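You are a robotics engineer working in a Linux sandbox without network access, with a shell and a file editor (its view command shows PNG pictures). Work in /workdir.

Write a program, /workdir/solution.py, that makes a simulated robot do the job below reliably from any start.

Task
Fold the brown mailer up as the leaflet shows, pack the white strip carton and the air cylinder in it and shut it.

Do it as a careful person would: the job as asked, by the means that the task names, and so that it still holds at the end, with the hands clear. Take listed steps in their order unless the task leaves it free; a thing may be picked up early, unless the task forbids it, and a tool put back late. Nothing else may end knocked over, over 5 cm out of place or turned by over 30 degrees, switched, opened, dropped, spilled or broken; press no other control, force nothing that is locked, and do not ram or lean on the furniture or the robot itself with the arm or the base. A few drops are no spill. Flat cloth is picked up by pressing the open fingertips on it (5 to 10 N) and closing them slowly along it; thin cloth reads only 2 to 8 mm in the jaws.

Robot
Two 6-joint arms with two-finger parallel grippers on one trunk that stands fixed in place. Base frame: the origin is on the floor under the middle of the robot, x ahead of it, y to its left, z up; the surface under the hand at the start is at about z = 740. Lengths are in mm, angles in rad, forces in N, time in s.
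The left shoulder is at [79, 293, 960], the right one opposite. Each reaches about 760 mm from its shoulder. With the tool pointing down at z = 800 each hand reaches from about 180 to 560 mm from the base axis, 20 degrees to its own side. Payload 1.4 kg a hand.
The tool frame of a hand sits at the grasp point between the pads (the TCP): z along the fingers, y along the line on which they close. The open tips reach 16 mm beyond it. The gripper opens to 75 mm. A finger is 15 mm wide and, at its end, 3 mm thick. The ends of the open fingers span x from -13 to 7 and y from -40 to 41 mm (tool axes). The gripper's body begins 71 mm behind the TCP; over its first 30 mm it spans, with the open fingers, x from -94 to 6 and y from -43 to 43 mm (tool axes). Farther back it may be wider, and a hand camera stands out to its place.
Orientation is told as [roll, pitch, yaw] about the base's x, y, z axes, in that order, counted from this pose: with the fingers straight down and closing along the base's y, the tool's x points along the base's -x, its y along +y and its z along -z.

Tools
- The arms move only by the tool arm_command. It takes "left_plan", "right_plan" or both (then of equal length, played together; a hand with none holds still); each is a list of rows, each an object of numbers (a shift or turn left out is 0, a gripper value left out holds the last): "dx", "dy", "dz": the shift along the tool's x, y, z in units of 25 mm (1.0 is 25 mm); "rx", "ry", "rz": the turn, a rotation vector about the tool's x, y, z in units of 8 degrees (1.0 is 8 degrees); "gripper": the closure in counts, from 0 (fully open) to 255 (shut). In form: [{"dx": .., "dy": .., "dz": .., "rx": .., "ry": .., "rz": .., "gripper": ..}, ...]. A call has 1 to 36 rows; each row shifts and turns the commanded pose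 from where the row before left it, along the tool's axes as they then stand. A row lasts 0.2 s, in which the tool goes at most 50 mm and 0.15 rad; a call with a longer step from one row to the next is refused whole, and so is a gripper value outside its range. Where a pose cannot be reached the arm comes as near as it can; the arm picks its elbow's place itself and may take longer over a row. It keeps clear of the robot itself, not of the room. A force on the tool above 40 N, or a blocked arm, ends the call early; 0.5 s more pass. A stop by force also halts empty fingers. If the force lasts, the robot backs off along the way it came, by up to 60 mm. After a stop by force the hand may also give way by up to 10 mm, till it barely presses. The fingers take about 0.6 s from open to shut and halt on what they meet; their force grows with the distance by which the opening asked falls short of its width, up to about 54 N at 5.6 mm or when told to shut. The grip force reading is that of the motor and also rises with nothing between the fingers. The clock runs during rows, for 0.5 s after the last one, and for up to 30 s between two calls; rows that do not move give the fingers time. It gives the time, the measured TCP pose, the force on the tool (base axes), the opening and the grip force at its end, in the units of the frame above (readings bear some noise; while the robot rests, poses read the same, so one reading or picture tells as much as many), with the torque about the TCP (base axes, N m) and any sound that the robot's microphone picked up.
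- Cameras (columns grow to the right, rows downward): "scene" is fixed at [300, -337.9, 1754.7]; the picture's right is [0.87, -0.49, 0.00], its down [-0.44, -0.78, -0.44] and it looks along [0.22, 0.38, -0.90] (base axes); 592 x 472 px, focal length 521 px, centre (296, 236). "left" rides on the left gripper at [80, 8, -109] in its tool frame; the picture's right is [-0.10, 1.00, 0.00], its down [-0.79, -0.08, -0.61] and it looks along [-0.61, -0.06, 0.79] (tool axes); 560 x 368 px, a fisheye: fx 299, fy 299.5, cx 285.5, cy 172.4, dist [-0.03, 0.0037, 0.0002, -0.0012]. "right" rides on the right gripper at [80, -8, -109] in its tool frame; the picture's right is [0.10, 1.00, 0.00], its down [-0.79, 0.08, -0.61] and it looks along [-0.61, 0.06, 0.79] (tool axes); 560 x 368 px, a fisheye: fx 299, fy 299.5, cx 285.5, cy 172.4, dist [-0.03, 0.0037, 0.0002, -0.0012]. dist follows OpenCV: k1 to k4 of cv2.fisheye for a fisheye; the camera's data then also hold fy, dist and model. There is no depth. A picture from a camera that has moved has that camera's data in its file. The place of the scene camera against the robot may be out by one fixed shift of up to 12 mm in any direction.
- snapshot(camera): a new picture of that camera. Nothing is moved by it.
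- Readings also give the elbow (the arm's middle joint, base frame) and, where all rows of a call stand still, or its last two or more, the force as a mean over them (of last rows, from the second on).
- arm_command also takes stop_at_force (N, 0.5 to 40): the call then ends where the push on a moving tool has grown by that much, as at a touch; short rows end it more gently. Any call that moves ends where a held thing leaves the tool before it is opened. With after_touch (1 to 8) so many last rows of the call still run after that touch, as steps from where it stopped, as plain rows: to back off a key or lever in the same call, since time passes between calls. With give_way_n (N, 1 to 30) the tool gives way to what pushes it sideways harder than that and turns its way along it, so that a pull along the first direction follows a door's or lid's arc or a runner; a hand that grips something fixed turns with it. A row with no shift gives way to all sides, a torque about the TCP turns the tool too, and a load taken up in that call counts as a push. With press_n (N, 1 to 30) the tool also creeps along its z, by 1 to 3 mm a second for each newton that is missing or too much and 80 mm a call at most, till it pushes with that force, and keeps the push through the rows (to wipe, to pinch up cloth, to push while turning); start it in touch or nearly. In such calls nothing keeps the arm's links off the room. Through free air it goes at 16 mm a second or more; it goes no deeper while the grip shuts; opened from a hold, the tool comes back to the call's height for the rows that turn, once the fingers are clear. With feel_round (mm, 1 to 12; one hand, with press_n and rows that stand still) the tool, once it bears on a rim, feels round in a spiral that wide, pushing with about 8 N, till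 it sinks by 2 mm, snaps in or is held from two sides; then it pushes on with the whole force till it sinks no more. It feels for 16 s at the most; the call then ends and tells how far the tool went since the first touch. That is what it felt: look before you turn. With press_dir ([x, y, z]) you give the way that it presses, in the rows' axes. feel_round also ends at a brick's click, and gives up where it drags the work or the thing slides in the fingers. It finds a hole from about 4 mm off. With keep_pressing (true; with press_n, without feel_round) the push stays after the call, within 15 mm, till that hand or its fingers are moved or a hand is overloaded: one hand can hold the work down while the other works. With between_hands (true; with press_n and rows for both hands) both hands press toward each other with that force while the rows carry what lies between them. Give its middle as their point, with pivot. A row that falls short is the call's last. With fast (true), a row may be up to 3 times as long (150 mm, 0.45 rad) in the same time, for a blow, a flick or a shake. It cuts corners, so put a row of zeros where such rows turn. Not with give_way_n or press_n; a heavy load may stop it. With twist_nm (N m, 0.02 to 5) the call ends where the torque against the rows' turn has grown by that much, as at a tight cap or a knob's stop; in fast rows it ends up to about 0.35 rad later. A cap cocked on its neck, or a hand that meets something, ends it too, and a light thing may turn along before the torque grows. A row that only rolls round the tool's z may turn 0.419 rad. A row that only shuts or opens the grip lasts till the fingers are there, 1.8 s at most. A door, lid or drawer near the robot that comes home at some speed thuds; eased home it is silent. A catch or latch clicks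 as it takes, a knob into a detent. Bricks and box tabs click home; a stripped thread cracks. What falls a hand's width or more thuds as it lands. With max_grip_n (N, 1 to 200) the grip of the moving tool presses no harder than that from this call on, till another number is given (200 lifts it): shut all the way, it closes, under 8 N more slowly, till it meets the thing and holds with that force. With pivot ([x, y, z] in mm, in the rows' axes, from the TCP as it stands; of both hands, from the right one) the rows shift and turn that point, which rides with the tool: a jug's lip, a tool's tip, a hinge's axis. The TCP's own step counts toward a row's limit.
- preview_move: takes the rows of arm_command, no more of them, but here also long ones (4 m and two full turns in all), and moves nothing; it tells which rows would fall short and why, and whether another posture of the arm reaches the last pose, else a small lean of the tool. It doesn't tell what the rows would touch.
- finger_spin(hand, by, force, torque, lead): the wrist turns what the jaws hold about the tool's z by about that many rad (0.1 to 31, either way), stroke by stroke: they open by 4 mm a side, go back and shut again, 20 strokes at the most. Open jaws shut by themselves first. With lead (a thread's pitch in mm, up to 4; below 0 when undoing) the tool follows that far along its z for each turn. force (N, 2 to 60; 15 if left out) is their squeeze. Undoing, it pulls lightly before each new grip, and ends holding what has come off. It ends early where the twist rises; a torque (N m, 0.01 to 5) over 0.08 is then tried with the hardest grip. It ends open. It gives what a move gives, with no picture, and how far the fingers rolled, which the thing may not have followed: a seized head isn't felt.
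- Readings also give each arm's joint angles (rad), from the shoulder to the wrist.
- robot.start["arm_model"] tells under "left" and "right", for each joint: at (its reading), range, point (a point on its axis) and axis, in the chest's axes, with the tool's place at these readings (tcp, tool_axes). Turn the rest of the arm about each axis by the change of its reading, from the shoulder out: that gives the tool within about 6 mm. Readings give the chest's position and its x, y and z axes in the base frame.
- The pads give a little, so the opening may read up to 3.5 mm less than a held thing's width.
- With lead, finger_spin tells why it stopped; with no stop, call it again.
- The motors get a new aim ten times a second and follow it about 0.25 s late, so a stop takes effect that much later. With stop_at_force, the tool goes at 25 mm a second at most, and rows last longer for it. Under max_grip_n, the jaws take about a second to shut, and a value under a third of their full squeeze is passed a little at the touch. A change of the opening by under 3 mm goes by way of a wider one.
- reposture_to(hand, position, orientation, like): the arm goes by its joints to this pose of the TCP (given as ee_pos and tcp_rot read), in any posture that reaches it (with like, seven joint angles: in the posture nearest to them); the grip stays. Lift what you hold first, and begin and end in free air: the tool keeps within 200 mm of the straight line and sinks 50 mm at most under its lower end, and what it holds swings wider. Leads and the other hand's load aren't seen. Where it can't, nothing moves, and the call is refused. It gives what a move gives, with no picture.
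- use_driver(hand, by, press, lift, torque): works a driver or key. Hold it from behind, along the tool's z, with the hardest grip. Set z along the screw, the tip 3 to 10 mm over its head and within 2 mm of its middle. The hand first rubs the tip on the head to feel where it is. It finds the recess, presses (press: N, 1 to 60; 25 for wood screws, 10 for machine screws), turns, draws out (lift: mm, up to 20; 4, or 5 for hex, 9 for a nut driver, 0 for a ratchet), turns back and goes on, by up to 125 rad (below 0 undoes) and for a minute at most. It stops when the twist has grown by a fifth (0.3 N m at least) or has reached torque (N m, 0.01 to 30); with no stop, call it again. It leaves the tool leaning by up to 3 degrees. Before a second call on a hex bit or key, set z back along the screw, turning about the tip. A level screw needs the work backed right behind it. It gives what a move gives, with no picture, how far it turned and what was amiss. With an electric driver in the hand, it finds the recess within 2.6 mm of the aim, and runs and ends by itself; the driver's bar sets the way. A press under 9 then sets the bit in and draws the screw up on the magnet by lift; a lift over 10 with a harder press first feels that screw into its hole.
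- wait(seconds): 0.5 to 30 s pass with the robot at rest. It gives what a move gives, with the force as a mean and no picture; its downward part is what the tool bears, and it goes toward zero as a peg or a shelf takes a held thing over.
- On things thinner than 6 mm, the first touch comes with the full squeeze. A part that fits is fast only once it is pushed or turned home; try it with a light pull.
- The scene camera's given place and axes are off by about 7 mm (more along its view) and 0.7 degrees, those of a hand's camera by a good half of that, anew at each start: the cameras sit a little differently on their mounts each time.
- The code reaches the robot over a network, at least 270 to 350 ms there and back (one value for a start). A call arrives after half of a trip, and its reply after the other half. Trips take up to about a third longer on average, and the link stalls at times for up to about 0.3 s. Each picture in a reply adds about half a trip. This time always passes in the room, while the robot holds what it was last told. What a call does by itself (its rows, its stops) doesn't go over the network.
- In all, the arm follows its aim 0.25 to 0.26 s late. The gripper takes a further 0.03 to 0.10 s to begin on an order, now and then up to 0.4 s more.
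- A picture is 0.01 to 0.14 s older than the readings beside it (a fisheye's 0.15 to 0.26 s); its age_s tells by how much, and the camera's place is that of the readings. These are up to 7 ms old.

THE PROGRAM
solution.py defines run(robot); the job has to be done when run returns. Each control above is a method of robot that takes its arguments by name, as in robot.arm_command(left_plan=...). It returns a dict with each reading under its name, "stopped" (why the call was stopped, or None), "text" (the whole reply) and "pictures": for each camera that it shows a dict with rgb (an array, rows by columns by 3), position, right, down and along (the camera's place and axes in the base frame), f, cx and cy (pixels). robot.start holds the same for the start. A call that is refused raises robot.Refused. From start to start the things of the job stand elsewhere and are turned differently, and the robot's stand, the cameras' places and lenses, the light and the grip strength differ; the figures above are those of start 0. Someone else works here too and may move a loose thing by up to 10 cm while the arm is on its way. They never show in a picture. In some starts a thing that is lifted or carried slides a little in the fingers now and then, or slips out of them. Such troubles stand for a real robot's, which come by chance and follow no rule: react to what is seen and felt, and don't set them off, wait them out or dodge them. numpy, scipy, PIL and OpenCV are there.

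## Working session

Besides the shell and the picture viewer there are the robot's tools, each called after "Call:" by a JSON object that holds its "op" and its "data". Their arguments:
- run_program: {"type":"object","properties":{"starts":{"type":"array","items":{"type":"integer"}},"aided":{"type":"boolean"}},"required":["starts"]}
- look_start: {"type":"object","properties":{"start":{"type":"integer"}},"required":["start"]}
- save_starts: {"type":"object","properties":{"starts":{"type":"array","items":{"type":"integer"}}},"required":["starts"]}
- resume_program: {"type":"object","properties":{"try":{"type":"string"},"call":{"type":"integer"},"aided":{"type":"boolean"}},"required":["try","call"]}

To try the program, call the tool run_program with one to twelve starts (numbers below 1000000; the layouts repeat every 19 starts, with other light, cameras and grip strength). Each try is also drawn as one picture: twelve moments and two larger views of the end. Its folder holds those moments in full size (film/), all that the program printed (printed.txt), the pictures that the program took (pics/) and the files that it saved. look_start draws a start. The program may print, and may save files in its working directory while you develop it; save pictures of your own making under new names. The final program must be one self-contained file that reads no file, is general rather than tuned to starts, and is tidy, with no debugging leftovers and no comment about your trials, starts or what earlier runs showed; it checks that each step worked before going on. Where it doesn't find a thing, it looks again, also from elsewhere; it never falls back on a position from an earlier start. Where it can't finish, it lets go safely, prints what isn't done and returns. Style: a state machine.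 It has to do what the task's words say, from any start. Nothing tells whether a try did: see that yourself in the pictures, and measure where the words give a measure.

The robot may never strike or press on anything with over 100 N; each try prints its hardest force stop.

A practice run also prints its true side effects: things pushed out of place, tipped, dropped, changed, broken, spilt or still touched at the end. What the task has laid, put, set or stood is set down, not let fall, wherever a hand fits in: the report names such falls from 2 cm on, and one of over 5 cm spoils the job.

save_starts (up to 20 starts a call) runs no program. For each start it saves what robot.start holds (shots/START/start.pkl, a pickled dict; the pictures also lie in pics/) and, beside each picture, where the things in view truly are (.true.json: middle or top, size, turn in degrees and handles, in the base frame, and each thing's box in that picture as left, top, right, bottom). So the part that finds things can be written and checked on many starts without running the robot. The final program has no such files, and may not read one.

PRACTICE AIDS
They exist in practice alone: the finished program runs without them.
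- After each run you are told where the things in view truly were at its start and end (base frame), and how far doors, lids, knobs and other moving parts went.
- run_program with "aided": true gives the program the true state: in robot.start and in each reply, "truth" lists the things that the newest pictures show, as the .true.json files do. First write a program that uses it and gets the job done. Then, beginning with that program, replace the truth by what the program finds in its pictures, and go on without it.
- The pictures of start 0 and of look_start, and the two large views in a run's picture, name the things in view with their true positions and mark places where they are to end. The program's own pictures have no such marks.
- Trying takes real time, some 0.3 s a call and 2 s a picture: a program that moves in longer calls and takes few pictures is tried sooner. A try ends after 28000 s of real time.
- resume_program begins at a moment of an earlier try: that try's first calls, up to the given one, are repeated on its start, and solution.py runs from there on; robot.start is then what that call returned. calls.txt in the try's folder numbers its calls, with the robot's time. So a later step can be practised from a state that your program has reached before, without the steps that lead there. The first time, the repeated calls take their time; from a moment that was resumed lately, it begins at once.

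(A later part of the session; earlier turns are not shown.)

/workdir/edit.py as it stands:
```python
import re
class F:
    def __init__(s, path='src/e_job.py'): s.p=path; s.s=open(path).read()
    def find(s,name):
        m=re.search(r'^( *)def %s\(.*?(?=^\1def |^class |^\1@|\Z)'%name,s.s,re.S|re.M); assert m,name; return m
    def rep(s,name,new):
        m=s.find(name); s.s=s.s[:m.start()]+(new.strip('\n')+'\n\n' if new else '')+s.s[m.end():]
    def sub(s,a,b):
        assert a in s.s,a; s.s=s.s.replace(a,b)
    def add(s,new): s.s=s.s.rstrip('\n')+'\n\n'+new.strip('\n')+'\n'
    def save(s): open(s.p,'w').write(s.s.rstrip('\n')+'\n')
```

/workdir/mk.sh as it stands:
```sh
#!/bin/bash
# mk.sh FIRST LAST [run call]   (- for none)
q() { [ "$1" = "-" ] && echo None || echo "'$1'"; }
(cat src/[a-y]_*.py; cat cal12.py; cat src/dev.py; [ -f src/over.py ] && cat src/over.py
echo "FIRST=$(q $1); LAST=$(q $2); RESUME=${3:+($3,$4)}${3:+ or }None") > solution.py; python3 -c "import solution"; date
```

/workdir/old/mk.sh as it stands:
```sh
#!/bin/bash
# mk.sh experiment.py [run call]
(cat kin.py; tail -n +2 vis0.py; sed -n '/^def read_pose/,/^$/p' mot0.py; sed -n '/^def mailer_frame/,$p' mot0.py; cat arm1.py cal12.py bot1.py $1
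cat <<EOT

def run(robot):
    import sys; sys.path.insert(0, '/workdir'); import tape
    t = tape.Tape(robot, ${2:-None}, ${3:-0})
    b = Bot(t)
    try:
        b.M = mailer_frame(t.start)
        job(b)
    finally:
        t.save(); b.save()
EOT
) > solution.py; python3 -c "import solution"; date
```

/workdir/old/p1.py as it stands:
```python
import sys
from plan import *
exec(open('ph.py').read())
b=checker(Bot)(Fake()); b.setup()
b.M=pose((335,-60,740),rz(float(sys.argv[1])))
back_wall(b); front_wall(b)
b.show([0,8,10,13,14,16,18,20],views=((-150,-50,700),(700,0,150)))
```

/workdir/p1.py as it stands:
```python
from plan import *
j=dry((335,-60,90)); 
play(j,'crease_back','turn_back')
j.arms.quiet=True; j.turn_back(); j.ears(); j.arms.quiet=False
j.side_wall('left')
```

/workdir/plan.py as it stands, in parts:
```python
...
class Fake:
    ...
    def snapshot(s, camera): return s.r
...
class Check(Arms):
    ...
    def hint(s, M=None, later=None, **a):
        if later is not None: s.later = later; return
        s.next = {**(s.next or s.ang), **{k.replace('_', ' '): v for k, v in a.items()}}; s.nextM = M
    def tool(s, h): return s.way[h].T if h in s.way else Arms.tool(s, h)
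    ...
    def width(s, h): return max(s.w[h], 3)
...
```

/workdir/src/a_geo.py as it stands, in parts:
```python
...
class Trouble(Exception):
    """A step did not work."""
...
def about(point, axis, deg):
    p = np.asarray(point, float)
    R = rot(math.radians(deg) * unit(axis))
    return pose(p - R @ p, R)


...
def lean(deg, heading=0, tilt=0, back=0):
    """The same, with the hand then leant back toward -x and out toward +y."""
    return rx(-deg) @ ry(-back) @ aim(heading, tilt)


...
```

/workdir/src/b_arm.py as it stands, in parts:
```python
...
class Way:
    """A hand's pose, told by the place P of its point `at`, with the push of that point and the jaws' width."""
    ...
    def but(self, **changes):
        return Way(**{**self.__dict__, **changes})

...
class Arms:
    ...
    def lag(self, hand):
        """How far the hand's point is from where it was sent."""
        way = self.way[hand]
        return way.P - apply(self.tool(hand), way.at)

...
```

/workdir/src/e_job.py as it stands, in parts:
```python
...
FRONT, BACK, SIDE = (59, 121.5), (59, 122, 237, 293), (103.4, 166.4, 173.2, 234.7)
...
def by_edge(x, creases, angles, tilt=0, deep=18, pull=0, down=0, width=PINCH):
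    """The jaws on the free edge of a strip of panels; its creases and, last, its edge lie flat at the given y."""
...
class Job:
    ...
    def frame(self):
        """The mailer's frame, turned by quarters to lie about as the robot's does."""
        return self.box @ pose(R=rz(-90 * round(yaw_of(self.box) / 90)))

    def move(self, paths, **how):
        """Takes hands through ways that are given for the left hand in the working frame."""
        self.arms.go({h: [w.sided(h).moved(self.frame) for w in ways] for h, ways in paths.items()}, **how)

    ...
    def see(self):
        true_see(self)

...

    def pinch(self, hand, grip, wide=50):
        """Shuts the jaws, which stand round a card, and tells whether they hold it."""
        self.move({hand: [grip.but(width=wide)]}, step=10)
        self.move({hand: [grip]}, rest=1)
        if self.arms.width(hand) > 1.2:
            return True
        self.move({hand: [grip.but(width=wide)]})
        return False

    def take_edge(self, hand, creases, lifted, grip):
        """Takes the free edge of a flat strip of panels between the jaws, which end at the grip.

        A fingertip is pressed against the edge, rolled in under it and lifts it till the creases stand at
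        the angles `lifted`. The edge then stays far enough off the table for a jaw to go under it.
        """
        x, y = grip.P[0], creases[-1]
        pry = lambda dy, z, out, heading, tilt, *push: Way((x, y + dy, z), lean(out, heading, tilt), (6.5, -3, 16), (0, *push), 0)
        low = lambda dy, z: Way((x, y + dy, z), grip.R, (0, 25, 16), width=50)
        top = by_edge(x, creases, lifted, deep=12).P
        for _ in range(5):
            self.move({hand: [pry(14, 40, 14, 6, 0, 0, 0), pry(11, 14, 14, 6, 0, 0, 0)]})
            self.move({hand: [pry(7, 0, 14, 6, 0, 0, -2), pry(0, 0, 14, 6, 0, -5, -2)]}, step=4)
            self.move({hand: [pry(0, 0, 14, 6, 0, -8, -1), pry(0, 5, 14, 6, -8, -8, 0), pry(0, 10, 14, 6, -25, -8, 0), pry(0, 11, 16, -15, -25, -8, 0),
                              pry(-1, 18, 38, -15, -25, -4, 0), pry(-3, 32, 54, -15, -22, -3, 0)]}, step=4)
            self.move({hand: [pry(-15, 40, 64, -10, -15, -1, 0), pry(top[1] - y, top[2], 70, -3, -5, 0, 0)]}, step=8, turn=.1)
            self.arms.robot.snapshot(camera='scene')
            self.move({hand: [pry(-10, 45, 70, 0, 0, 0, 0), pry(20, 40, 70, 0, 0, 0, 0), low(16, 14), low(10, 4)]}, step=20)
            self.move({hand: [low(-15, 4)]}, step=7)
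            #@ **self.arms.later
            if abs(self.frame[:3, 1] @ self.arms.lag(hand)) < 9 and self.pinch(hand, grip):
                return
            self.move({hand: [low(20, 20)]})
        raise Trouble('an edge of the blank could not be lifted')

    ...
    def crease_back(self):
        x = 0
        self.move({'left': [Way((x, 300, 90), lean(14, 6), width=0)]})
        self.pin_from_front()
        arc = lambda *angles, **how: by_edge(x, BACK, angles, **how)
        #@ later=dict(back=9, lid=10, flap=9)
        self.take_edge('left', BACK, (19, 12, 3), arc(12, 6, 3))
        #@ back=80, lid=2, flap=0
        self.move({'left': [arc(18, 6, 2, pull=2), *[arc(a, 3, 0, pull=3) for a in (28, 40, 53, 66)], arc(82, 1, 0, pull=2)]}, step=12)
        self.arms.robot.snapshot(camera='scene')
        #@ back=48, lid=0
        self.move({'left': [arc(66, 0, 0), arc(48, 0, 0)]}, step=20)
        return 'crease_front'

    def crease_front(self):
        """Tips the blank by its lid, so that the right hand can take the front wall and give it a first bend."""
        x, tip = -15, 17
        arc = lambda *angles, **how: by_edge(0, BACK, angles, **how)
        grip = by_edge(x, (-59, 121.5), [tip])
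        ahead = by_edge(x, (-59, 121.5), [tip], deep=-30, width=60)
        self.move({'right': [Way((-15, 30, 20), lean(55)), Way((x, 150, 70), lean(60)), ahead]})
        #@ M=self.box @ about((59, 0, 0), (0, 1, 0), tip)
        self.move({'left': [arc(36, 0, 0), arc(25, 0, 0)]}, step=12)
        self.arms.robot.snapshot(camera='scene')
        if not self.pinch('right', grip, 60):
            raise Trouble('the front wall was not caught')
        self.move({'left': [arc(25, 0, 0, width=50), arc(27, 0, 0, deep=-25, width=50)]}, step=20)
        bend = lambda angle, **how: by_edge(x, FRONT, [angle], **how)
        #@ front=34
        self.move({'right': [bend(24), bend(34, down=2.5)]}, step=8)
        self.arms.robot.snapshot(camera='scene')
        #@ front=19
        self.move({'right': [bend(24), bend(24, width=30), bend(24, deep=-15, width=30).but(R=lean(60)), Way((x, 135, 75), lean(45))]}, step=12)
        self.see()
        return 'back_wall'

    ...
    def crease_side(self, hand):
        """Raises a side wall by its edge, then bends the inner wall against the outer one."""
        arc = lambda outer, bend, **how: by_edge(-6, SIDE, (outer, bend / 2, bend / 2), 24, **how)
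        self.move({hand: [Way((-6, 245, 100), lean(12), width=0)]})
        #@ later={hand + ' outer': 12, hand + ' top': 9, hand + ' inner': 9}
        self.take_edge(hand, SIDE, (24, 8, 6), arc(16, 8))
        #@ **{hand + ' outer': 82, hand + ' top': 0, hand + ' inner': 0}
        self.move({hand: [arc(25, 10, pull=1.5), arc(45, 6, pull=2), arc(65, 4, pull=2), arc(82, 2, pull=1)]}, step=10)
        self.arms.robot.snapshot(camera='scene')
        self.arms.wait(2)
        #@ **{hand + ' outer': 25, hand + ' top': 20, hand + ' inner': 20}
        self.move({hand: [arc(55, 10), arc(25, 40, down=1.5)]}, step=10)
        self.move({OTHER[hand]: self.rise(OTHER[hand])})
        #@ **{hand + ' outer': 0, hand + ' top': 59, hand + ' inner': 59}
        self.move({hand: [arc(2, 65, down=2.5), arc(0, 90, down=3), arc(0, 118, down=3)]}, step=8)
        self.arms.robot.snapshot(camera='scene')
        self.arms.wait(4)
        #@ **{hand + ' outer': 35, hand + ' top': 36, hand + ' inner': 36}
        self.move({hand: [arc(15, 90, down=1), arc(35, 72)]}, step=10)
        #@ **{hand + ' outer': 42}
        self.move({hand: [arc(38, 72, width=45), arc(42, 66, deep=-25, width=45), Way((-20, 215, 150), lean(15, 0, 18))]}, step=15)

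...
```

Call:
{"op": "resume_program", "data": {"try": "022_start12", "call": 18, "aided": true}}

```text
start 12: the program ran to its end; ended at 99 s after 30 calls; force stops 0; side effects: spares box front is still touched; spares box flap is still touched; picture: runs/043_start12/film.png
truly, at the start (base frame, mm): brown mailer middle [295.0, -13.0, 741.0], turned -88.0 degrees; white strip carton middle [498.0, -335.0, 750.0], turned -36.0 degrees; brown mailer inside top [299.0, -12.0, 743.0], turned -88.0 degrees; air cylinder middle [407.0, 323.0, 749.0], turned 85.0 degrees; green plug gauge middle [432.0, -528.0, 782.0], turned -90.0 degrees; red plug gauge middle [432.0, -458.0, 782.0], turned -90.0 degrees; yellow oil bottle middle [462.0, -602.0, 790.0], turned -90.0 degrees; brown mailer left outer wall middle [290.0, 122.0, 741.0], turned to -0.0 degrees (shut 90.0, open 0.0); brown mailer left wall top middle [289.0, 157.0, 741.0], turned to 0.0 degrees (shut 90.0, open 0.0); brown mailer left back ear middle [380.0, 116.0, 741.0], turned to 0.0 degrees (shut 90.0, open 0.0); brown mailer left inner wall middle [288.0, 191.0, 741.0], turned to 0.0 degrees (shut 90.0, open 0.0); brown mailer left front ear middle [202.0, 111.0, 741.0], turned to -0.0 degrees (shut 90.0, open 0.0); brown mailer back wall middle [385.0, -10.0, 741.0], turned to -0.0 degrees (shut 90.0, open 0.0); brown mailer left lid wing middle [471.0, 108.0, 741.0], turned to 0.0 degrees (shut 90.0, open 0.0); brown mailer front wall middle [204.0, -15.0, 741.0], turned to 0.0 degrees (shut 90.0, open 0.0); brown mailer lid middle [474.0, -7.0, 741.0], turned to -0.0 degrees (shut 90.0, open 0.0)
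truly, at the end (base frame, mm): brown mailer middle [340.0, -69.0, 744.0], turned 6.0 degrees; white strip carton middle [498.0, -335.0, 750.0], turned -36.0 degrees; brown mailer inside top [339.0, -65.0, 745.0], turned 6.0 degrees; air cylinder middle [408.0, 322.0, 749.0], turned 86.0 degrees; brown mailer tuck flap middle [312.0, 177.0, 826.0], turned to 1.2 degrees (shut 90.0, open 0.0); brown mailer front wall middle [350.0, -158.0, 748.0], turned to 1.0 degrees (shut 90.0, open 0.0); brown mailer lid middle [321.0, 100.0, 790.0], turned to 0.5 degrees (shut 90.0, open 0.0); brown mailer left front ear middle [224.0, -171.0, 748.0], turned to 0.1 degrees (shut 90.0, open 0.0); brown mailer right front ear middle [475.0, -143.0, 748.0], turned to 0.2 degrees (shut 90.0, open 0.0); brown mailer left lid wing middle [206.0, 87.0, 790.0], turned to 0.0 degrees (shut 90.0, open 0.0); brown mailer right lid wing middle [435.0, 113.0, 790.0], turned to 0.1 degrees (shut 90.0, open 0.0); brown mailer left outer wall middle [205.0, -84.0, 744.0], turned to 0.8 degrees (shut 90.0, open 0.0); brown mailer left wall top middle [171.0, -88.0, 745.0], turned to 0.1 degrees (shut 90.0, open 0.0); brown mailer right outer wall middle [474.0, -53.0, 744.0], turned to 0.8 degrees (shut 90.0, open 0.0); brown mailer back wall middle [330.0, 19.0, 754.0], turned to 26.0 degrees (shut 90.0, open 0.0); brown mailer left inner wall middle [137.0, -91.0, 746.0], turned to 0.1 degrees (shut 90.0, open 0.0)
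truly, parts that move: brown mailer left outer wall turns from 90 (shut) to 0 (open) degrees: -0 at the start, -0 to 1.9 on the way, 0.8 at the end; brown mailer left wall top turns from 90 (shut) to 0 (open) degrees: 0 at the start, 0 to 0.1 on the way, 0.1 at the end; brown mailer left back ear turns from 90 (shut) to 0 (open) degrees: 0 at the start, 0 to 0.3 on the way, 0.2 at the end; brown mailer left inner wall turns from 90 (shut) to 0 (open) degrees: 0 at the start, 0 to 0.1 on the way, 0.1 at the end; brown mailer left front ear turns from 90 (shut) to 0 (open) degrees: -0 at the start, -0 to 0.1 on the way, 0.1 at the end; brown mailer back wall turns from 90 (shut) to 0 (open) degrees: -0 at the start, -0 to 73 on the way, 26 at the end; brown mailer left lid wing turns from 90 (shut) to 0 (open) degrees: 0 at the start, 0 to 0 on the way, 0 at the end; brown mailer front wall turns from 90 (shut) to 0 (open) degrees: 0 at the start, 0 to 1.4 on the way, 1 at the end
19 true_see:1 #0 scene M(334,-70,95.8 t0 z1)
   see M(334,-70,95.8)
== 19 crease_back t=33
20 crease_ba:2 l(300,0,90)d(-2,-3,-1)F(-0,-2,0)w0
21 pin_from_:2 r(-20,15,17)d(-1,-2,1)F(-1,2,1)w0 M(334,-70,95.9 t0 z1)
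22 pin_from_:3 r(-20,15,3)d(-4,-1,-4)F(-2,2,19)w0 M(334,-70,95.9)
23 take_edge:11 l(304,0,14)d(1,-2,3)F(-0,-0,2)w0
24 take_edge:12 l(293,0,0)d(-3,-2,2)F(7,2,3)w0
25 take_edge:13 l(290,0,32)d(3,-3,-2)F(2,0,1)w0 M(334,-71,95.9) B=4 flap=1 lid=4
26 take_edge:15 l(254,0,106)d(3,-2,-7)F(2,-3,-4)w0 B=17 flap=4 lid=12
27 take_edge:16 #1 scene
28 take_edge:17 l(303,0,4)d(1,-1,1)F(1,-0,0)w50 B=1 flap=1 lid=-1
29 take_edge:18 l(278,0,4)d(13,0,-1)F(12,1,3)w50 M(335,-72,95.6)
30 take_edge:22 l(313,0,20)d(-0,-2,1)F(-2,0,1)w50
31 take_edge:11 l(304,0,14)d(1,-2,4)F(1,2,1)w0
32 take_edge:12 l(293,0,0)d(-5,-3,2)F(6,1,1)w0
33 take_edge:13 l(290,0,32)d(-1,-3,0)F(1,1,0)w0 B=7 lid=4
34 take_edge:15 l(254,0,106)d(2,-2,-7)F(2,-2,-2)w0 B=18 flap=4 lid=11
35 take_edge:16 #2 scene
36 take_edge:17 l(303,0,4)d(2,0,-1)F(1,2,2)w50 B=2 flap=1 lid=-0
37 take_edge:18 l(278,0,4)d(0,2,-0)F(2,-2,-0)w50
38 pinch:2 l(265,-0,64)d(1,-0,-4)F(-0,-0,-1)w50 B=8 lid=3
39 pinch:3 l(265,-0,64)d(2,-0,-4)F(2,-1,1)w2g53 B=9 flap=6 lid=7
40 crease_ba:8 l(86,-0,216)d(7,1,1)F(5,5,-5)w2g53 M(336,-71,95.3 t0 z1) B=73 flap=2 lid=10
41 crease_ba:9 #3 scene M(336,-71,95.3)
42 crease_ba:11 l(204,-0,162)d(0,0,3)F(2,-2,2)w2g53 M(336,-71,95.5) B=46 lid=3
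== 42 crease_front t=88
43 crease_fr:6 r(-142,15,63)d(1,1,-1)F(1,1,2)w60 M(336,-72,95.3 t0 z1) B=45
44 crease_fr:8 l(255,0,93)d(-1,0,0)F(-1,2,1)w2g53 M(335,-76,95.5 t6 z7) B=30 flap=1 lid=1
45 crease_fr:9 #4 scene
46 pinch:2 r(-96,15,49)d(-15,-5,-7)F(-9,-0,-1)w61 M(340,-71,96.4 t3 z3) B=27
47 pinch:3 r(-96,15,49)d(-19,-7,-9)F(-11,-2,1)w0g37 M(340,-67,96.7 t11 z12) B=34 F=1 Lo=2 lid=2 Ro=2
48 pinch:6 r(-96,15,49)d(-12,-5,-8)F(-6,-1,0)w60 M(340,-69,96.4 t2 z3) B=26 Lo=1 lid=0 Ro=1
ERROR Trouble('the front wall was not caught') [('run', 857), ('crease_front', 571)]
```

```bash
cd /workdir; cat > /tmp/e.py <<'EOF'
from edit import F
f=F()
f.rep('pinch', '''
    def pinch(self, hand, grip, wide=50):
        """Shuts the jaws, which stand round a card, and tells whether they hold it."""
        self.move({hand: [grip.but(width=wide)]}, step=10)
        self.move({hand: [grip]}, rest=1)
        if self.arms.width(hand) > 1.2:
            return True
        self.move({hand: [grip.but(width=wide)]})
        return False

    def scoop(self, hand, y, grip):
        """Slides one jaw along the table under a raised edge at y and takes the edge. Tells whether that worked."""
        low = lambda dy, z: Way((grip.P[0], y + dy, z), grip.R, (0, 28, 16), width=56)
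        self.move({hand: [low(18, 16), low(10, 4)]}, step=20)
        self.move({hand: [low(-15, 4)]}, step=7)
        #@ **self.arms.later
        if abs(self.frame[:3, 1] @ self.arms.lag(hand)) < 9 and self.pinch(hand, grip, 56):
            return True
        self.move({hand: [low(20, 20)]})
        return False
''')
f.sub('''        low = lambda dy, z: Way((x, y + dy, z), grip.R, (0, 25, 16), width=50)
''','')
f.sub('''            self.arms.robot.snapshot(camera='scene')
            self.move({hand: [pry(-10, 45, 70, 0, 0, 0, 0), pry(20, 40, 70, 0, 0, 0, 0), low(16, 14), low(10, 4)]}, step=20)
            self.move({hand: [low(-15, 4)]}, step=7)
            #@ **self.arms.later
            if abs(self.frame[:3, 1] @ self.arms.lag(hand)) < 9 and self.pinch(hand, grip):
                return
            self.move({hand: [low(20, 20)]})
''','''            self.move({hand: [pry(top[1] - y + 25, top[2] - 35, 70, 0, 0, 0, 0), pry(20, 45, 70, 0, 0, 0, 0)]}, step=20)
            if self.scoop(hand, y, grip):
                return
''')
f.sub("self.move({hand: [pry(-15, 40, 64, -10, -15, -1, 0), pry(top[1] - y, top[2], 70, -3, -5, 0, 0)]}, step=8, turn=.1)",
      "self.move({hand: [pry(-15, 40, 64, -10, -15, -1, 0), *[pry(P[1] - y, P[2], 66, -3, -5, 0, 0) for P in arc]]}, step=9, turn=.1)")
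f.sub("top = by_edge(x, creases, lifted, deep=12).P","arc = [by_edge(x, creases, s * np.array(lifted), deep=14).P for s in (.7, 1)]")
f.sub("[pry(top[1] - y + 25, top[2] - 35, 70, 0, 0, 0, 0), pry(20, 45, 70, 0, 0, 0, 0)]","[pry(arc[0][1] - y, arc[0][2], 66, 0, 0, 0, 0), pry(20, 45, 70, 0, 0, 0, 0)]")
f.sub("(19, 12, 3), arc(12, 6, 3)","(27, 12, 4), arc(12, 4, 2)")
f.sub("(24, 8, 6), arc(16, 8)","(30, 8, 7), arc(16, 8)")
f.rep('crease_front','''
    def crease_front(self):
        """Tips the blank by its lid, so that the right hand can take the front wall and give it a first bend."""
        x, tip = -15, 15
        arc = lambda *angles, **how: by_edge(0, BACK, angles, **how)
        self.move({'right': [Way((-15, 30, 20), lean(55)), Way((x, 150, 70), lean(60))]})
        #@ M=self.box @ about((59, 0, 0), (0, 1, 0), tip), later={}
        self.move({'left': [arc(32, 0, 0), arc(17, 0, 0)]}, step=12)
        self.arms.robot.snapshot(camera='scene')
        if not self.scoop('right', 120, by_edge(x, (-59, 121.5), [tip])):
            raise Trouble('the front wall was not caught')
        self.move({'left': [arc(22, 0, 0), arc(22, 0, 0, width=50), arc(25, 0, 0, deep=-25, width=50)]}, step=20)
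        bend = lambda angle, **how: by_edge(x, FRONT, [angle], **how)
        #@ front=34
        self.move({'right': [bend(24), bend(34, down=2.5)]}, step=8)
        self.arms.robot.snapshot(camera='scene')
        #@ front=19
        self.move({'right': [bend(24), bend(24, width=30), bend(24, deep=-15, width=30).but(R=lean(60)), Way((x, 135, 75), lean(45))]}, step=12)
        self.see()
        return 'back_wall'
''')
f.save()
f=F('plan.py'); f.sub("if later is not None: s.later = later; return","if later is not None: s.later = later\n        if later is not None and M is None: return"); f.save()
EOF
python3 /tmp/e.py; python3 p1.py | grep -v "r-box=.(body/front)$"; ./mk.sh crease_back pack 22 18
```

```text
== crease_back 0
 0   2.1 crease_ba:2  l-q4=0.14
 8  24.1 scoop:3      l-tab=-0(yawmotor)
 9  25.8 scoop:4      l-tab=0(finger+)
== crease_front 37
16  44.3 scoop:3      r-tab=-3(finger-)
17  46.0 scoop:4      r-tab=-3(finger-)
18  47.3 pinch:2      r-tab=3(finger-)
== back_wall 56
24  59.9 pin_from_:3  r-box=-2(body/front)
25  62.2 back_wall:4  r-box=-2(body/front) l-jump=0.38
26  65.5 back_wall:6  r-box=-2(body/front)
27  67.6 back_wall:8  r-box=-2(body/front)
28  78.9 back_wall:12 r-box=-2(body/front)
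== front_wall 79
32  92.3 front_wal:11 r-bar=18(cam/bar)
33  94.6 front_wal:13 hands=18(body/finger+) l-box=6(finger-/front) r-bar=18(cam/bar)
34 105.7 front_wal:17 hands=22(body/finger+) r-bar=18(cam/bar)
81 259.8 scoop:3      l-tab=4(finger+) l-jump=0.39
82 261.5 scoop:4      l-tab=4(finger+)
88 279.7 crease_si:14 l-box=-1(finger-/left inner)
89 286.2 crease_si:18 l-box=6(finger-/left inner)
96 303.9 roll_side:11 l-box=2(finger+/left front ear)
97 305.8 roll_side:14 l-box=-6(finger-/left inner)
98 307.7 roll_side:16 l-box=-7(finger-/left inner)
99 309.4 roll_side:17 l-box=4(finger-/left inner)
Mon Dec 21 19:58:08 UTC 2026
```

Call:
{"op": "resume_program", "data": {"try": "022_start12", "call": 18, "aided": true}}

```text
start 12: the program ran to its end; ended at 80 s after 21 calls; force stops 0; side effects: spares box flap is still touched; picture: runs/044_start12/film.png
truly, at the start (base frame, mm): brown mailer middle [295.0, -13.0, 741.0], turned -88.0 degrees; white strip carton middle [498.0, -335.0, 750.0], turned -36.0 degrees; brown mailer inside top [299.0, -12.0, 743.0], turned -88.0 degrees; air cylinder middle [407.0, 323.0, 749.0], turned 85.0 degrees; green plug gauge middle [432.0, -528.0, 782.0], turned -90.0 degrees; red plug gauge middle [432.0, -458.0, 782.0], turned -90.0 degrees; yellow oil bottle middle [462.0, -602.0, 790.0], turned -90.0 degrees; brown mailer left outer wall middle [290.0, 122.0, 741.0], turned to -0.0 degrees (shut 90.0, open 0.0); brown mailer left wall top middle [289.0, 157.0, 741.0], turned to 0.0 degrees (shut 90.0, open 0.0); brown mailer left back ear middle [380.0, 116.0, 741.0], turned to 0.0 degrees (shut 90.0, open 0.0); brown mailer left inner wall middle [288.0, 191.0, 741.0], turned to 0.0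 degrees (shut 90.0, open 0.0); brown mailer left front ear middle [202.0, 111.0, 741.0], turned to -0.0 degrees (shut 90.0, open 0.0); brown mailer back wall middle [385.0, -10.0, 741.0], turned to -0.0 degrees (shut 90.0, open 0.0); brown mailer left lid wing middle [471.0, 108.0, 741.0], turned to 0.0 degrees (shut 90.0, open 0.0); brown mailer front wall middle [204.0, -15.0, 741.0], turned to 0.0 degrees (shut 90.0, open 0.0); brown mailer lid middle [474.0, -7.0, 741.0], turned to -0.0 degrees (shut 90.0, open 0.0)
truly, at the end (base frame, mm): brown mailer middle [330.0, -73.0, 754.0], turned 5.0 degrees; white strip carton middle [498.0, -335.0, 750.0], turned -36.0 degrees; brown mailer inside top [329.0, -69.0, 755.0], turned 5.0 degrees; air cylinder middle [408.0, 322.0, 749.0], turned 87.0 degrees; brown mailer tuck flap middle [307.0, 180.0, 802.0], turned to 0.3 degrees (shut 90.0, open 0.0); brown mailer front wall middle [338.0, -161.0, 774.0], turned to 0.2 degrees (shut 90.0, open 0.0); brown mailer lid middle [315.0, 99.0, 777.0], turned to 0.1 degrees (shut 90.0, open 0.0); brown mailer left front ear middle [212.0, -171.0, 773.0], turned to 0.1 degrees (shut 90.0, open 0.0); brown mailer right front ear middle [463.0, -149.0, 773.0], turned to 0.2 degrees (shut 90.0, open 0.0); brown mailer left lid wing middle [200.0, 90.0, 777.0], turned to 0.0 degrees (shut 90.0, open 0.0); brown mailer right lid wing middle [430.0, 110.0, 777.0], turned to 0.1 degrees (shut 90.0, open 0.0); brown mailer left outer wall middle [195.0, -85.0, 754.0], turned to 0.1 degrees (shut 90.0, open 0.0); brown mailer right outer wall middle [464.0, -61.0, 754.0], turned to 0.0 degrees (shut 90.0, open 0.0); brown mailer back wall middle [322.0, 15.0, 751.0], turned to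 29.3 degrees (shut 90.0, open 0.0); brown mailer left wall top middle [161.0, -88.0, 754.0], turned to 0.1 degrees (shut 90.0, open 0.0); brown mailer right wall top middle [499.0, -58.0, 754.0], turned to 0.2 degrees (shut 90.0, open 0.0)
truly, parts that move: brown mailer left outer wall turns from 90 (shut) to 0 (open) degrees: -0 at the start, -0 to 0.1 on the way, 0.1 at the end; brown mailer left wall top turns from 90 (shut) to 0 (open) degrees: 0 at the start, 0 to 0.1 on the way, 0.1 at the end; brown mailer left back ear turns from 90 (shut) to 0 (open) degrees: 0 at the start, 0 to 0.1 on the way, 0.1 at the end; brown mailer left inner wall turns from 90 (shut) to 0 (open) degrees: 0 at the start, 0 to 0 on the way, 0 at the end; brown mailer left front ear turns from 90 (shut) to 0 (open) degrees: -0 at the start, -0 to 0.1 on the way, 0.1 at the end; brown mailer back wall turns from 90 (shut) to 0 (open) degrees: -0 at the start, -0 to 73.4 on the way, 29.3 at the end; brown mailer left lid wing turns from 90 (shut) to 0 (open) degrees: 0 at the start, 0 to 0 on the way, 0 at the end; brown mailer front wall turns from 90 (shut) to 0 (open) degrees: 0 at the start, 0 to 0.2 on the way, 0.2 at the end
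19 true_see:1 #0 scene M(334,-70,95.8 t0 z1)
   see M(334,-70,95.8)
== 19 crease_back t=33
20 crease_ba:2 l(300,0,90)d(-1,-2,-1)F(-0,-3,-0)w0
21 pin_from_:2 r(-20,15,17)d(-2,-3,1)F(0,-1,-1)w0 M(334,-70,95.9 t0 z1)
22 pin_from_:3 r(-20,15,3)d(-4,-2,-4)F(-0,2,18)w0 M(334,-70,95.9)
23 take_edge:10 l(304,0,14)d(1,-1,3)F(0,0,1)w0
24 take_edge:11 l(293,0,0)d(-3,-3,1)F(7,3,4)w0
25 take_edge:12 l(290,0,32)d(2,-3,-2)F(3,-1,-0)w0 M(334,-71,95.9) B=4 flap=1 lid=4
26 take_edge:14 l(235,0,131)d(4,-1,-6)F(1,-1,-1)w0 B=24 flap=5 lid=14
27 take_edge:15 l(313,0,45)d(-2,1,1)F(-3,2,2)w0 B=4 flap=1 lid=-1
28 scoop:3 l(303,0,4)d(1,-1,1)F(1,-0,1)w55
29 scoop:4 l(278,0,4)d(1,1,-1)F(2,0,-0)w56
30 pinch:2 l(267,0,58)d(1,-1,-3)F(1,-1,-2)w55 B=7 lid=0
31 pinch:3 l(267,0,58)d(2,-1,-3)F(1,1,0)w2g53 B=11 flap=3 lid=4
32 crease_ba:8 l(86,-0,216)d(7,1,-0)F(3,3,-7)w2g53 M(335,-70,95.6) B=73 flap=2 lid=10
33 crease_ba:9 #1 scene
34 crease_ba:11 l(204,-0,162)d(3,-0,-1)F(-0,-1,2)w2g53 B=44 flap=1 lid=4
== 34 crease_front t=70
35 crease_fr:4 r(-150,15,70)d(2,-1,3)F(2,4,1)w0 M(335,-71,95.8 t0 z1) lid=3
36 crease_fr:6 l(266,0,64)d(-1,-0,2)F(-1,1,0)w2g53 M(330,-73,95.0 t12 z13) B=29
37 crease_fr:7 #2 scene
38 scoop:3 r(-130,15,4)d(-3,-1,7)F(-1,0,2)w56
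39 scoop:4 r(-105,15,4)d(-18,-2,5)F(-0,-0,-0)w56 stopped: stopped in row 4 (right hand): the arm was blocked (forearm on something outside); the commanded pose is now t
ERROR Trouble('a move was cut short (stopped in row 4 (right hand): the arm was blocked (forearm on something outside); the commanded pose is now the measured one)') [('run', 861), ('crease_front', 574), ('scoop', 520), ('move', 461), ('go', 354)]
```

```bash
cd /workdir; cat > /tmp/e.py <<'EOF'
from edit import F
f=F()
f.sub("def scoop(self, hand, y, grip):","def scoop(self, hand, y, grip, tilt=0):")
f.sub("Way((grip.P[0], y + dy, z), grip.R, (0, 28, 16), width=56)","Way((grip.P[0], y + dy, z), lean(63, 0, tilt), (0, 28, 16), width=56)")
f.sub("[bend(24), bend(34, down=2.5)]","[bend(24), bend(38, down=2.5)]")
f.sub("(27, 12, 4), arc(12, 4, 2)","(29, 13, 4), arc(12, 4, 2)")
f.save()
EOF
python3 /tmp/e.py; python3 p1.py | grep -v "r-box=..\?(body/front)$"; ./mk.sh crease_back pack 22 18
```

```text
== crease_back 0
 0   2.1 crease_ba:2  l-q4=0.14
== crease_front 38
== back_wall 56
25  63.0 back_wall:4  r-box=-2(body/front) l-jump=0.38
== front_wall 80
32  93.1 front_wal:11 r-bar=18(cam/bar)
33  95.4 front_wal:13 hands=18(body/finger+) l-box=6(finger-/front) r-bar=18(cam/bar)
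34 106.5 front_wal:17 hands=22(body/finger+) r-bar=18(cam/bar)
83 263.6 pinch:2      l-jump=0.35
88 280.7 crease_si:14 l-box=-1(finger-/left inner)
89 287.2 crease_si:18 l-box=6(finger-/left inner)
96 304.9 roll_side:11 l-box=2(finger+/left front ear)
97 306.8 roll_side:14 l-box=-6(finger-/left inner)
98 308.7 roll_side:16 l-box=-7(finger-/left inner)
99 310.4 roll_side:17 l-box=4(finger-/left inner)
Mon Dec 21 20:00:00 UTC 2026
```

Call:
{"op": "resume_program", "data": {"try": "022_start12", "call": 18, "aided": true}}

```text
start 12: the program ran to its end; ended at 405 s after 153 calls; force stops 0; side effects: spares box is still touched; picture: runs/045_start12/film.png
truly, at the start (base frame, mm): brown mailer middle [295.0, -13.0, 741.0], turned -88.0 degrees; white strip carton middle [498.0, -335.0, 750.0], turned -36.0 degrees; brown mailer inside top [299.0, -12.0, 743.0], turned -88.0 degrees; air cylinder middle [407.0, 323.0, 749.0], turned 85.0 degrees; green plug gauge middle [432.0, -528.0, 782.0], turned -90.0 degrees; red plug gauge middle [432.0, -458.0, 782.0], turned -90.0 degrees; yellow oil bottle middle [462.0, -602.0, 790.0], turned -90.0 degrees; brown mailer left outer wall middle [290.0, 122.0, 741.0], turned to -0.0 degrees (shut 90.0, open 0.0); brown mailer left wall top middle [289.0, 157.0, 741.0], turned to 0.0 degrees (shut 90.0, open 0.0); brown mailer left back ear middle [380.0, 116.0, 741.0], turned to 0.0 degrees (shut 90.0, open 0.0); brown mailer left inner wall middle [288.0, 191.0, 741.0], turned to 0.0 degrees (shut 90.0, open 0.0); brown mailer left front ear middle [202.0, 111.0, 741.0], turned to -0.0 degrees (shut 90.0, open 0.0); brown mailer back wall middle [385.0, -10.0, 741.0], turned to -0.0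 degrees (shut 90.0, open 0.0); brown mailer left lid wing middle [471.0, 108.0, 741.0], turned to 0.0 degrees (shut 90.0, open 0.0); brown mailer front wall middle [204.0, -15.0, 741.0], turned to 0.0 degrees (shut 90.0, open 0.0); brown mailer lid middle [474.0, -7.0, 741.0], turned to -0.0 degrees (shut 90.0, open 0.0)
truly, at the end (base frame, mm): brown mailer middle [372.0, -6.0, 741.0], turned -90.0 degrees; white strip carton middle [498.0, -335.0, 750.0], turned -36.0 degrees; brown mailer inside top [376.0, -6.0, 743.0], turned -90.0 degrees; air cylinder middle [408.0, 288.0, 749.0], turned 90.0 degrees; brown mailer front wall middle [309.0, -5.0, 772.0], turned to 81.6 degrees (shut 90.0, open 0.0); brown mailer left inner wall middle [374.0, 198.0, 742.0], turned to -0.0 degrees (shut 90.0, open 0.0); brown mailer back wall middle [435.0, -6.0, 773.0], turned to 82.4 degrees (shut 90.0, open 0.0); brown mailer right front ear middle [334.0, -107.0, 775.0], turned to 87.6 degrees (shut 90.0, open 0.0); brown mailer left wall top middle [373.0, 164.0, 742.0], turned to -0.1 degrees (shut 90.0, open 0.0); brown mailer right back ear middle [409.0, -111.0, 775.0], turned to 78.9 degrees (shut 90.0, open 0.0); brown mailer left front ear middle [335.0, 96.0, 775.0], turned to 87.0 degrees (shut 90.0, open 0.0); brown mailer right outer wall middle [371.0, -141.0, 742.0], turned to 0.0 degrees (shut 90.0, open 0.0); brown mailer left back ear middle [410.0, 98.0, 775.0], turned to 80.8 degrees (shut 90.0, open 0.0); brown mailer left outer wall middle [373.0, 129.0, 742.0], turned to 0.0 degrees (shut 90.0, open 0.0); brown mailer lid middle [446.0, -6.0, 861.0], turned to 1.2 degrees (shut 90.0, open 0.0); brown mailer right wall top middle [371.0, -176.0,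 742.0], turned to 0.1 degrees (shut 90.0, open 0.0)
truly, parts that move: brown mailer left outer wall turns from 90 (shut) to 0 (open) degrees: -0 at the start, -0 to 0.5 on the way, 0 at the end; brown mailer left wall top turns from 90 (shut) to 0 (open) degrees: 0 at the start, -0.1 to 1.1 on the way, -0.1 at the end; brown mailer left back ear turns from 90 (shut) to 0 (open) degrees: 0 at the start, -15 to 137.1 on the way, 80.8 at the end; brown mailer left inner wall turns from 90 (shut) to 0 (open) degrees: 0 at the start, 0 to 1.2 on the way, -0 at the end; brown mailer left front ear turns from 90 (shut) to 0 (open) degrees: -0 at the start, -6 to 147.2 on the way, 87 at the end; brown mailer back wall turns from 90 (shut) to 0 (open) degrees: -0 at the start, -0 to 142.1 on the way, 82.4 at the end; brown mailer left lid wing turns from 90 (shut) to 0 (open) degrees: 0 at the start, 0 to 10.3 on the way, 5.7 at the end; brown mailer front wall turns from 90 (shut) to 0 (open) degrees: 0 at the start, 0 to 137.7 on the way, 81.6 at the end
oop:3 l(-6,245,4)d(3,0,12)F(-0,3,4)w55
126 scoop:4 l(-6,220,4)d(4,-1,12)F(2,2,4)w56 Lw=6
127 pinch:2 l(-6,210,39)d(-1,-2,-1)F(0,1,-2)w56
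128 pinch:3 l(-6,210,39)d(-2,-2,-1)F(0,0,-1)w0g37
129 pinch:6 l(-6,210,39)d(-1,-1,-1)F(1,-0,-0)w56
130 scoop:8 l(-6,255,20)d(-1,1,1)F(-3,-3,1)w56
131 take_edge:10 l(-6,246,14)d(2,0,4)F(1,-0,0)w0
132 take_edge:11 l(-6,235,0)d(4,-21,7)F(2,1,0)w0
133 take_edge:12 l(-6,232,32)d(2,-11,6)F(2,0,-0)w0 M(371,-5,-0.2) Lw=6
134 take_edge:14 l(-6,197,71)d(-1,2,-3)F(1,0,-0)w0
135 take_edge:15 l(-6,255,45)d(1,-0,2)F(1,1,-1)w0
136 scoop:3 l(-6,245,4)d(0,6,11)F(1,5,6)w55
137 scoop:4 l(-6,220,4)d(0,9,10)F(-3,4,8)w56 M(372,-6,-0.3) Lt=0
138 pinch:2 l(-6,210,39)d(-1,-0,-2)F(2,1,-2)w56
139 pinch:3 l(-6,210,39)d(-2,-0,-2)F(0,0,-1)w0g40
140 pinch:6 l(-6,210,39)d(-1,-0,-2)F(1,-1,-0)w56
141 scoop:8 l(-6,255,20)d(-0,1,1)F(-3,-3,2)w56
142 take_edge:10 l(-6,246,14)d(3,2,4)F(-1,0,1)w0
143 take_edge:11 l(-6,235,0)d(1,-18,6)F(-0,0,2)w0
144 take_edge:12 l(-6,232,32)d(2,-10,6)F(3,1,-1)w0 Lw=6
145 take_edge:14 l(-6,197,71)d(-2,3,-2)F(2,2,-1)w0
146 take_edge:15 l(-6,255,45)d(1,-0,1)F(-3,-2,2)w0
147 scoop:3 l(-6,245,4)d(1,7,10)F(-0,6,6)w56
148 scoop:4 l(-6,220,4)d(2,13,11)F(1,10,4)w56
149 scoop:8 l(-6,255,20)d(2,1,1)F(0,-1,0)w56
150 take_edge:10 l(-6,246,14)d(2,2,2)F(-1,-0,2)w0
151 take_edge:11 l(-6,235,0)d(-0,-14,4)F(-0,3,1)w0
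152 take_edge:12 l(-6,232,32)d(0,-10,6)F(-3,-2,1)w0 Lw=6
153 take_edge:14 l(-6,197,71)d(-2,3,-2)F(2,1,-2)w0
154 take_edge:15 l(-6,255,45)d(0,2,0)F(-4,-2,2)w0
155 scoop:3 l(-6,245,4)d(1,6,10)F(-1,4,5)w55 M(372,-6,-0.5) B=82
156 scoop:4 l(-6,220,4)d(1,8,10)F(0,4,4)w56
157 pinch:2 l(-6,210,39)d(-2,3,-2)F(1,1,0)w55
158 pinch:3 l(-6,210,39)d(-2,2,-1)F(1,1,-1)w0g41
159 pinch:6 l(-6,210,39)d(-3,2,-1)F(-0,-1,-0)w56
160 scoop:8 l(-6,255,20)d(0,2,2)F(-2,-1,2)w56
161 take_edge:10 l(-6,246,14)d(-0,2,3)F(0,0,2)w0
162 take_edge:11 l(-6,235,0)d(1,-15,5)F(1,1,0)w0
163 take_edge:12 l(-6,232,32)d(1,-10,5)F(-1,-0,1)w0 Lw=6
164 take_edge:14 l(-6,197,71)d(-4,3,-3)F(4,2,-2)w0
165 take_edge:15 l(-6,255,45)d(0,3,2)F(-2,-3,2)w0
166 scoop:3 l(-6,245,4)d(1,8,10)F(2,6,5)w55
167 scoop:4 l(-6,220,4)d(0,7,10)F(-1,3,5)w55
168 pinch:2 l(-6,210,39)d(-1,3,-1)F(1,1,-2)w56
169 pinch:3 l(-6,210,39)d(-2,3,-1)F(1,-1,-1)w0g36
170 pinch:6 l(-6,210,39)d(-3,3,-1)F(-1,-1,2)w55
171 scoop:8 l(-6,255,20)d(-1,4,2)F(-4,-3,2)w55
ERROR Trouble('an edge of the blank could not be lifted') [('run', 861), ('side_walls', 765), ('side_wall', 759), ('crease_side', 721), ('take_edge', 545)]
```

```bash
cd /workdir; cut -c1-170 runs/045_start12/printed.txt | sed -n '15,118p'
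```

```text
31 pinch:3 l(267,0,58)d(-0,-1,-1)F(1,-1,-0)w2g52 B=12 flap=3 lid=3
32 crease_ba:8 l(86,-0,216)d(7,2,-3)F(3,3,-6)w2g53 M(334,-68,96.2 t0 z1) B=74 flap=2 lid=9
33 crease_ba:9 #1 scene
34 crease_ba:11 l(204,-0,162)d(3,1,-2)F(-2,-1,0)w2g53 M(335,-68,96.2) B=45 flap=0 lid=3
== 34 crease_front t=70
35 crease_fr:4 r(-150,15,70)d(1,-1,2)F(3,3,1)w0 M(335,-69,96.2 t0 z1) flap=1
36 crease_fr:6 l(266,0,64)d(-1,0,2)F(-2,1,2)w2g53 M(332,-70,95.5 t12 z13) B=30
37 crease_fr:7 #2 scene M(332,-70,95.5 t13 z14)
38 scoop:3 r(-130,15,4)d(-1,-1,0)F(-0,1,1)w56
39 scoop:4 r(-105,15,4)d(-1,0,-1)F(-1,-1,0)w56
40 pinch:2 r(-98,15,43)d(-0,-2,2)F(-1,-1,1)w56
41 pinch:3 r(-98,15,43)d(-1,-2,1)F(0,-1,1)w2g53 M(332,-70,95.5 t15 z17) B=33
42 crease_fr:10 l(294,0,111)d(-1,1,0)F(-0,-1,-1)w50 M(332,-70,95.8 t15 z17) B=31 flap=1 lid=1
43 crease_fr:13 r(-94,15,29)d(2,-2,3)F(-2,-2,2)w2g53 M(335,-67,94.5 t4 z5) B=30 F=30
44 crease_fr:14 #3 scene
45 crease_fr:16 r(-135,15,75)d(-1,-1,-3)F(0,3,-0)w29 M(334,-68,94.8 t0 z1) F=11
46 true_see:1 #4 scene
   see M(334,-68,94.8) B=30 flap=1 F=11
== 46 back_wall t=91
47 pin_from_:2 r(-20,15,17)d(-0,-3,2)F(0,-1,1)w0
48 pin_from_:3 r(-20,15,3)d(-3,-1,-4)F(-1,-1,18)w0 M(334,-68,94.8)
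49 back_wall:4 l(121,10,30)d(2,-1,1)F(0,0,-1)w0 M(334,-68,94.7) B=36 lid=1
50 back_wall:6 l(53,10,53)d(-3,0,-1)F(5,1,-2)w0 B=100
51 back_wall:8 l(21,10,37)d(-4,1,-3)F(9,4,8)w0 B=141 LBe=-11 RBe=-11
52 back_wall:9 #5 scene LBe=-13 RBe=-13
53 back_wall:10 M(334,-68,94.5) B=142 LBe=-15 RBe=-15
54 back_wall:12 l(90,10,55)d(-1,1,-1)F(-1,-2,-1)w0 M(334,-68,94.7) B=82 LBe=-2 RBe=-2
55 true_see:1 #6 scene
   see M(334,-68,94.7) B=82 flap=1 F=11 LBe=-2 RBe=-2
== 55 front_wall t=116
56 front_wal:3 l(10,-45,17)d(-0,-0,-1)F(0,-0,1)w0 r(-142,32,18)d(-1,1,-1)F(1,1,1)w0 M(334,-68,94.8)
57 front_wal:6 l(10,-45,3)d(1,0,-2)F(-2,-3,17)w0
58 front_wal:9 r(-100,32,18)d(-12,1,-12)F(-4,0,-1)w0 F=15
59 front_wal:11 r(-62,32,53)d(1,3,-5)F(-5,-1,0)w0 M(333,-65,93.0) B=79 F=86
60 front_wal:13 r(-21,32,37)d(-1,3,-3)F(-6,-0,4)w0 F=137 LFe=-4 RFe=-4
61 front_wal:14 #7 scene LFe=-5 RFe=-5
62 front_wal:15 M(333,-65,92.8) F=138 LFe=-6 RFe=-6
63 front_wal:17 r(-95,32,62)d(1,2,1)F(1,2,0)w0 F=81 LFe=-1 RFe=-1
64 true_see:1 #8 scene
   see M(333,-65,92.8) B=79 flap=1 F=81 LBe=-2 LFe=-1 RBe=-2 RFe=-1
== 64 turn_back t=145
65 turn_back:2 l(330,60,200)d(1,-1,1)F(-1,-2,1)w0 r(-140,10,95)d(-1,2,-3)F(-0,0,-1)w0 flap=1
66 true_see:1 #9 scene
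   see M(333,-65,92.8) B=79 flap=1 F=81 LBe=-2 LFe=-1 RBe=-2 RFe=-1
67 carry:4 r(-65,0,38)d(0,1,3)F(0,0,0)w40 RBe=-2
68 carry:5 r(-65,0,38)d(-0,2,1)F(-1,-0,0)w3g53 M(333,-65,92.8 t0 z1)
69 carry:8 r(-13,27,38)d(0,-2,2)F(0,-1,-0)w3g53 M(356,-34,46.8 t0 z1) B=75
70 carry:10 r(-65,0,38)d(2,-1,1)F(-0,-1,1)w40 M(356,-34,46.2)
71 carry:11 r(-65,0,93)d(-4,0,-3)F(-0,-0,-1)w40 flap=1
72 turn_back:7 r(-65,0,95)d(-2,1,-3)F(1,0,-1)w40
73 true_see:1 #10 scene
   see M(356,-34,46.2) B=75 flap=1 F=81 LBe=-2 LFe=-1 RBe=-2 RFe=-1
74 carry:4 r(-65,0,38)d(2,2,1)F(0,0,2)w40
75 carry:5 r(-65,0,38)d(2,1,1)F(-1,1,2)w2g53 M(356,-34,46.2 t0 z1)
76 carry:8 r(-10,60,38)d(-1,-1,1)F(-3,-1,0)w2g53 M(370,-5,0.0 t0 z1) B=74
77 carry:10 r(-65,0,38)d(0,-1,2)F(-1,-2,-0)w41 M(370,-5,0.0) F=80
78 carry:11 r(-65,0,93)d(-0,-2,0)F(2,2,-0)w41 flap=1
79 true_see:1 #11 scene
   see M(370,-5,0.0) B=74 flap=1 F=80 LBe=-2 LFe=-1 RBe=-2 RFe=-1
== 79 ears t=178
80 ears:2 l(-40,200,130)d(1,-0,1)F(-0,1,0)w0 r(-40,-200,130)d(-1,-0,-1)F(-2,0,-1)w41
81 hold:3 l(-14,8,17)d(0,2,-0)F(-2,2,0)w0 B=74
82 hold:4 l(-14,8,3)d(-1,8,-4)F(-1,2,21)w0
83 front_ear:3 r(-82,-142,22)d(-1,2,2)F(1,-1,2)w0
84 front_ear:5 r(-26,-119,31)d(-5,-1,-2)F(-0,-1,-1)w0 F=83 LBe=-1 RBe=-1 RFe=63
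85 front_ear:7 r(-32,-71,30)d(-7,1,-1)F(1,-1,0)w0 F=73 RFe=148
86 front_ear:8 #12 scene
87 front_ear:9
88 front_ear:11 r(-29,-166,41)d(-2,-0,-1)F(-2,1,-0)w0 RFe=88
89 back_ear:3 r(87,-142,22)d(-1,-3,-3)F(3,-0,0)w0
90 back_ear:5 r(31,-121,37)d(-4,4,-2)F(3,-2,0)w0 B=78 RBe=73
91 back_ear:7 r(39,-68,35)d(12,-1,9)F(-2,-2,3)w0 B=56 RBe=134
92 back_ear:8 #13 scene
93 back_ear:9
94 back_ear:11 r(13,-166,52)d(-3,2,-2)F(0,0,-1)w0 B=66 RBe=79
95 true_see:1 #14 scene
   see M(370,-5,0.0) B=66 flap=1 F=73 LBe=-1 LFe=-1 RBe=79 RFe=88
96 ears:2 l(-40,200,130)d(-1,2,-4)F(1,-1,-2)w0 r(-40,-200,130)d(-2,-1,-3)F(-0,-1,-1)w0 M(371,-6,0.0)
97 hold:3 r(-14,-8,17)d(-2,-2,-0)F(-2,-3,1)w0 B=66
98 hold:4 r(-14,-8,3)d(-4,-7,-4)F(-1,-1,18)w0
99 front_ear:3 l(-85,142,18)d(4,-3,0)F(-0,1,1)w0
100 front_ear:5 l(-30,119,35)d(-4,2,-3)F(-1,0,-2)w0 F=78 LFe=57
101 front_ear:7 l(-36,71,33)d(-3,1,-0)F(1,0,1)w0 F=71 LFe=146
102 front_ear:8 #15 scene LFe=147
103 front_ear:9
104 front_ear:11 l(-33,166,44)d(-0,-0,0)F(-2,-2,1)w0 LFe=87
105 back_ear:3 l(89,142,18)d(-3,1,-6)F(6,2,-3)w0
106 back_ear:5 l(36,121,41)d(-2,-2,-0)F(2,1,-2)w0 B=75 LBe=68
107 back_ear:7 l(44,68,37)d(12,2,6)F(-3,0,4)w0 M(371,-6,0.1) B=56 LBe=137
108 back_ear:8 #16 scene
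109 back_ear:9
110 back_ear:11 l(18,166,55)d(0,-1,-2)F(-2,-1,2)w0 B=66 LBe=81
111 true_see:1 #17 scene
   see M(371,-6,0.1) B=66 flap=1 F=71 LBe=81 LFe=87 RBe=79 RFe=88
112 nudge_wal:4 l(116,108,87)d(0,2,0)F(5,2,-1)w0 flap=1
113 nudge_wal:6 l(63,108,103)d(-1,3,-7)F(-2,-0,0)w0 B=92 Lw=10 lid=4
114 nudge_wal:8 l(93,170,97)d(0,-3,-1)F(8,2,-1)w0 B=83 Lw=6 lid=1
115 nudge_wal:11 l(-92,70,38)d(-2,3,1)F(-1,2,0)w0 M(371,-5,0.1)
116 nudge_wal:13 l(-63,70,48)d(2,1,1)F(-3,-1,-0)w0 M(371,-6,-0.1) F=92 Lw=6
117 nudge_wal:15 l(-78,90,95)d(-1,2,-3)F(0,-1,-1)w0 M(371,-5,-0.1) F=82
118 true_see:1 #18 scene
   see M(371,-5,-0.1) B=83 flap=1 F=82 LBe=81 LFe=87 Lw=6 lid=1 RBe=79 RFe=88
== 118 side_walls t=289
119 crease_si:3 l(-6,245,100)d(0,-0,-1)F(-2,-0,-1)w0 M(371,-5,0.0)
```

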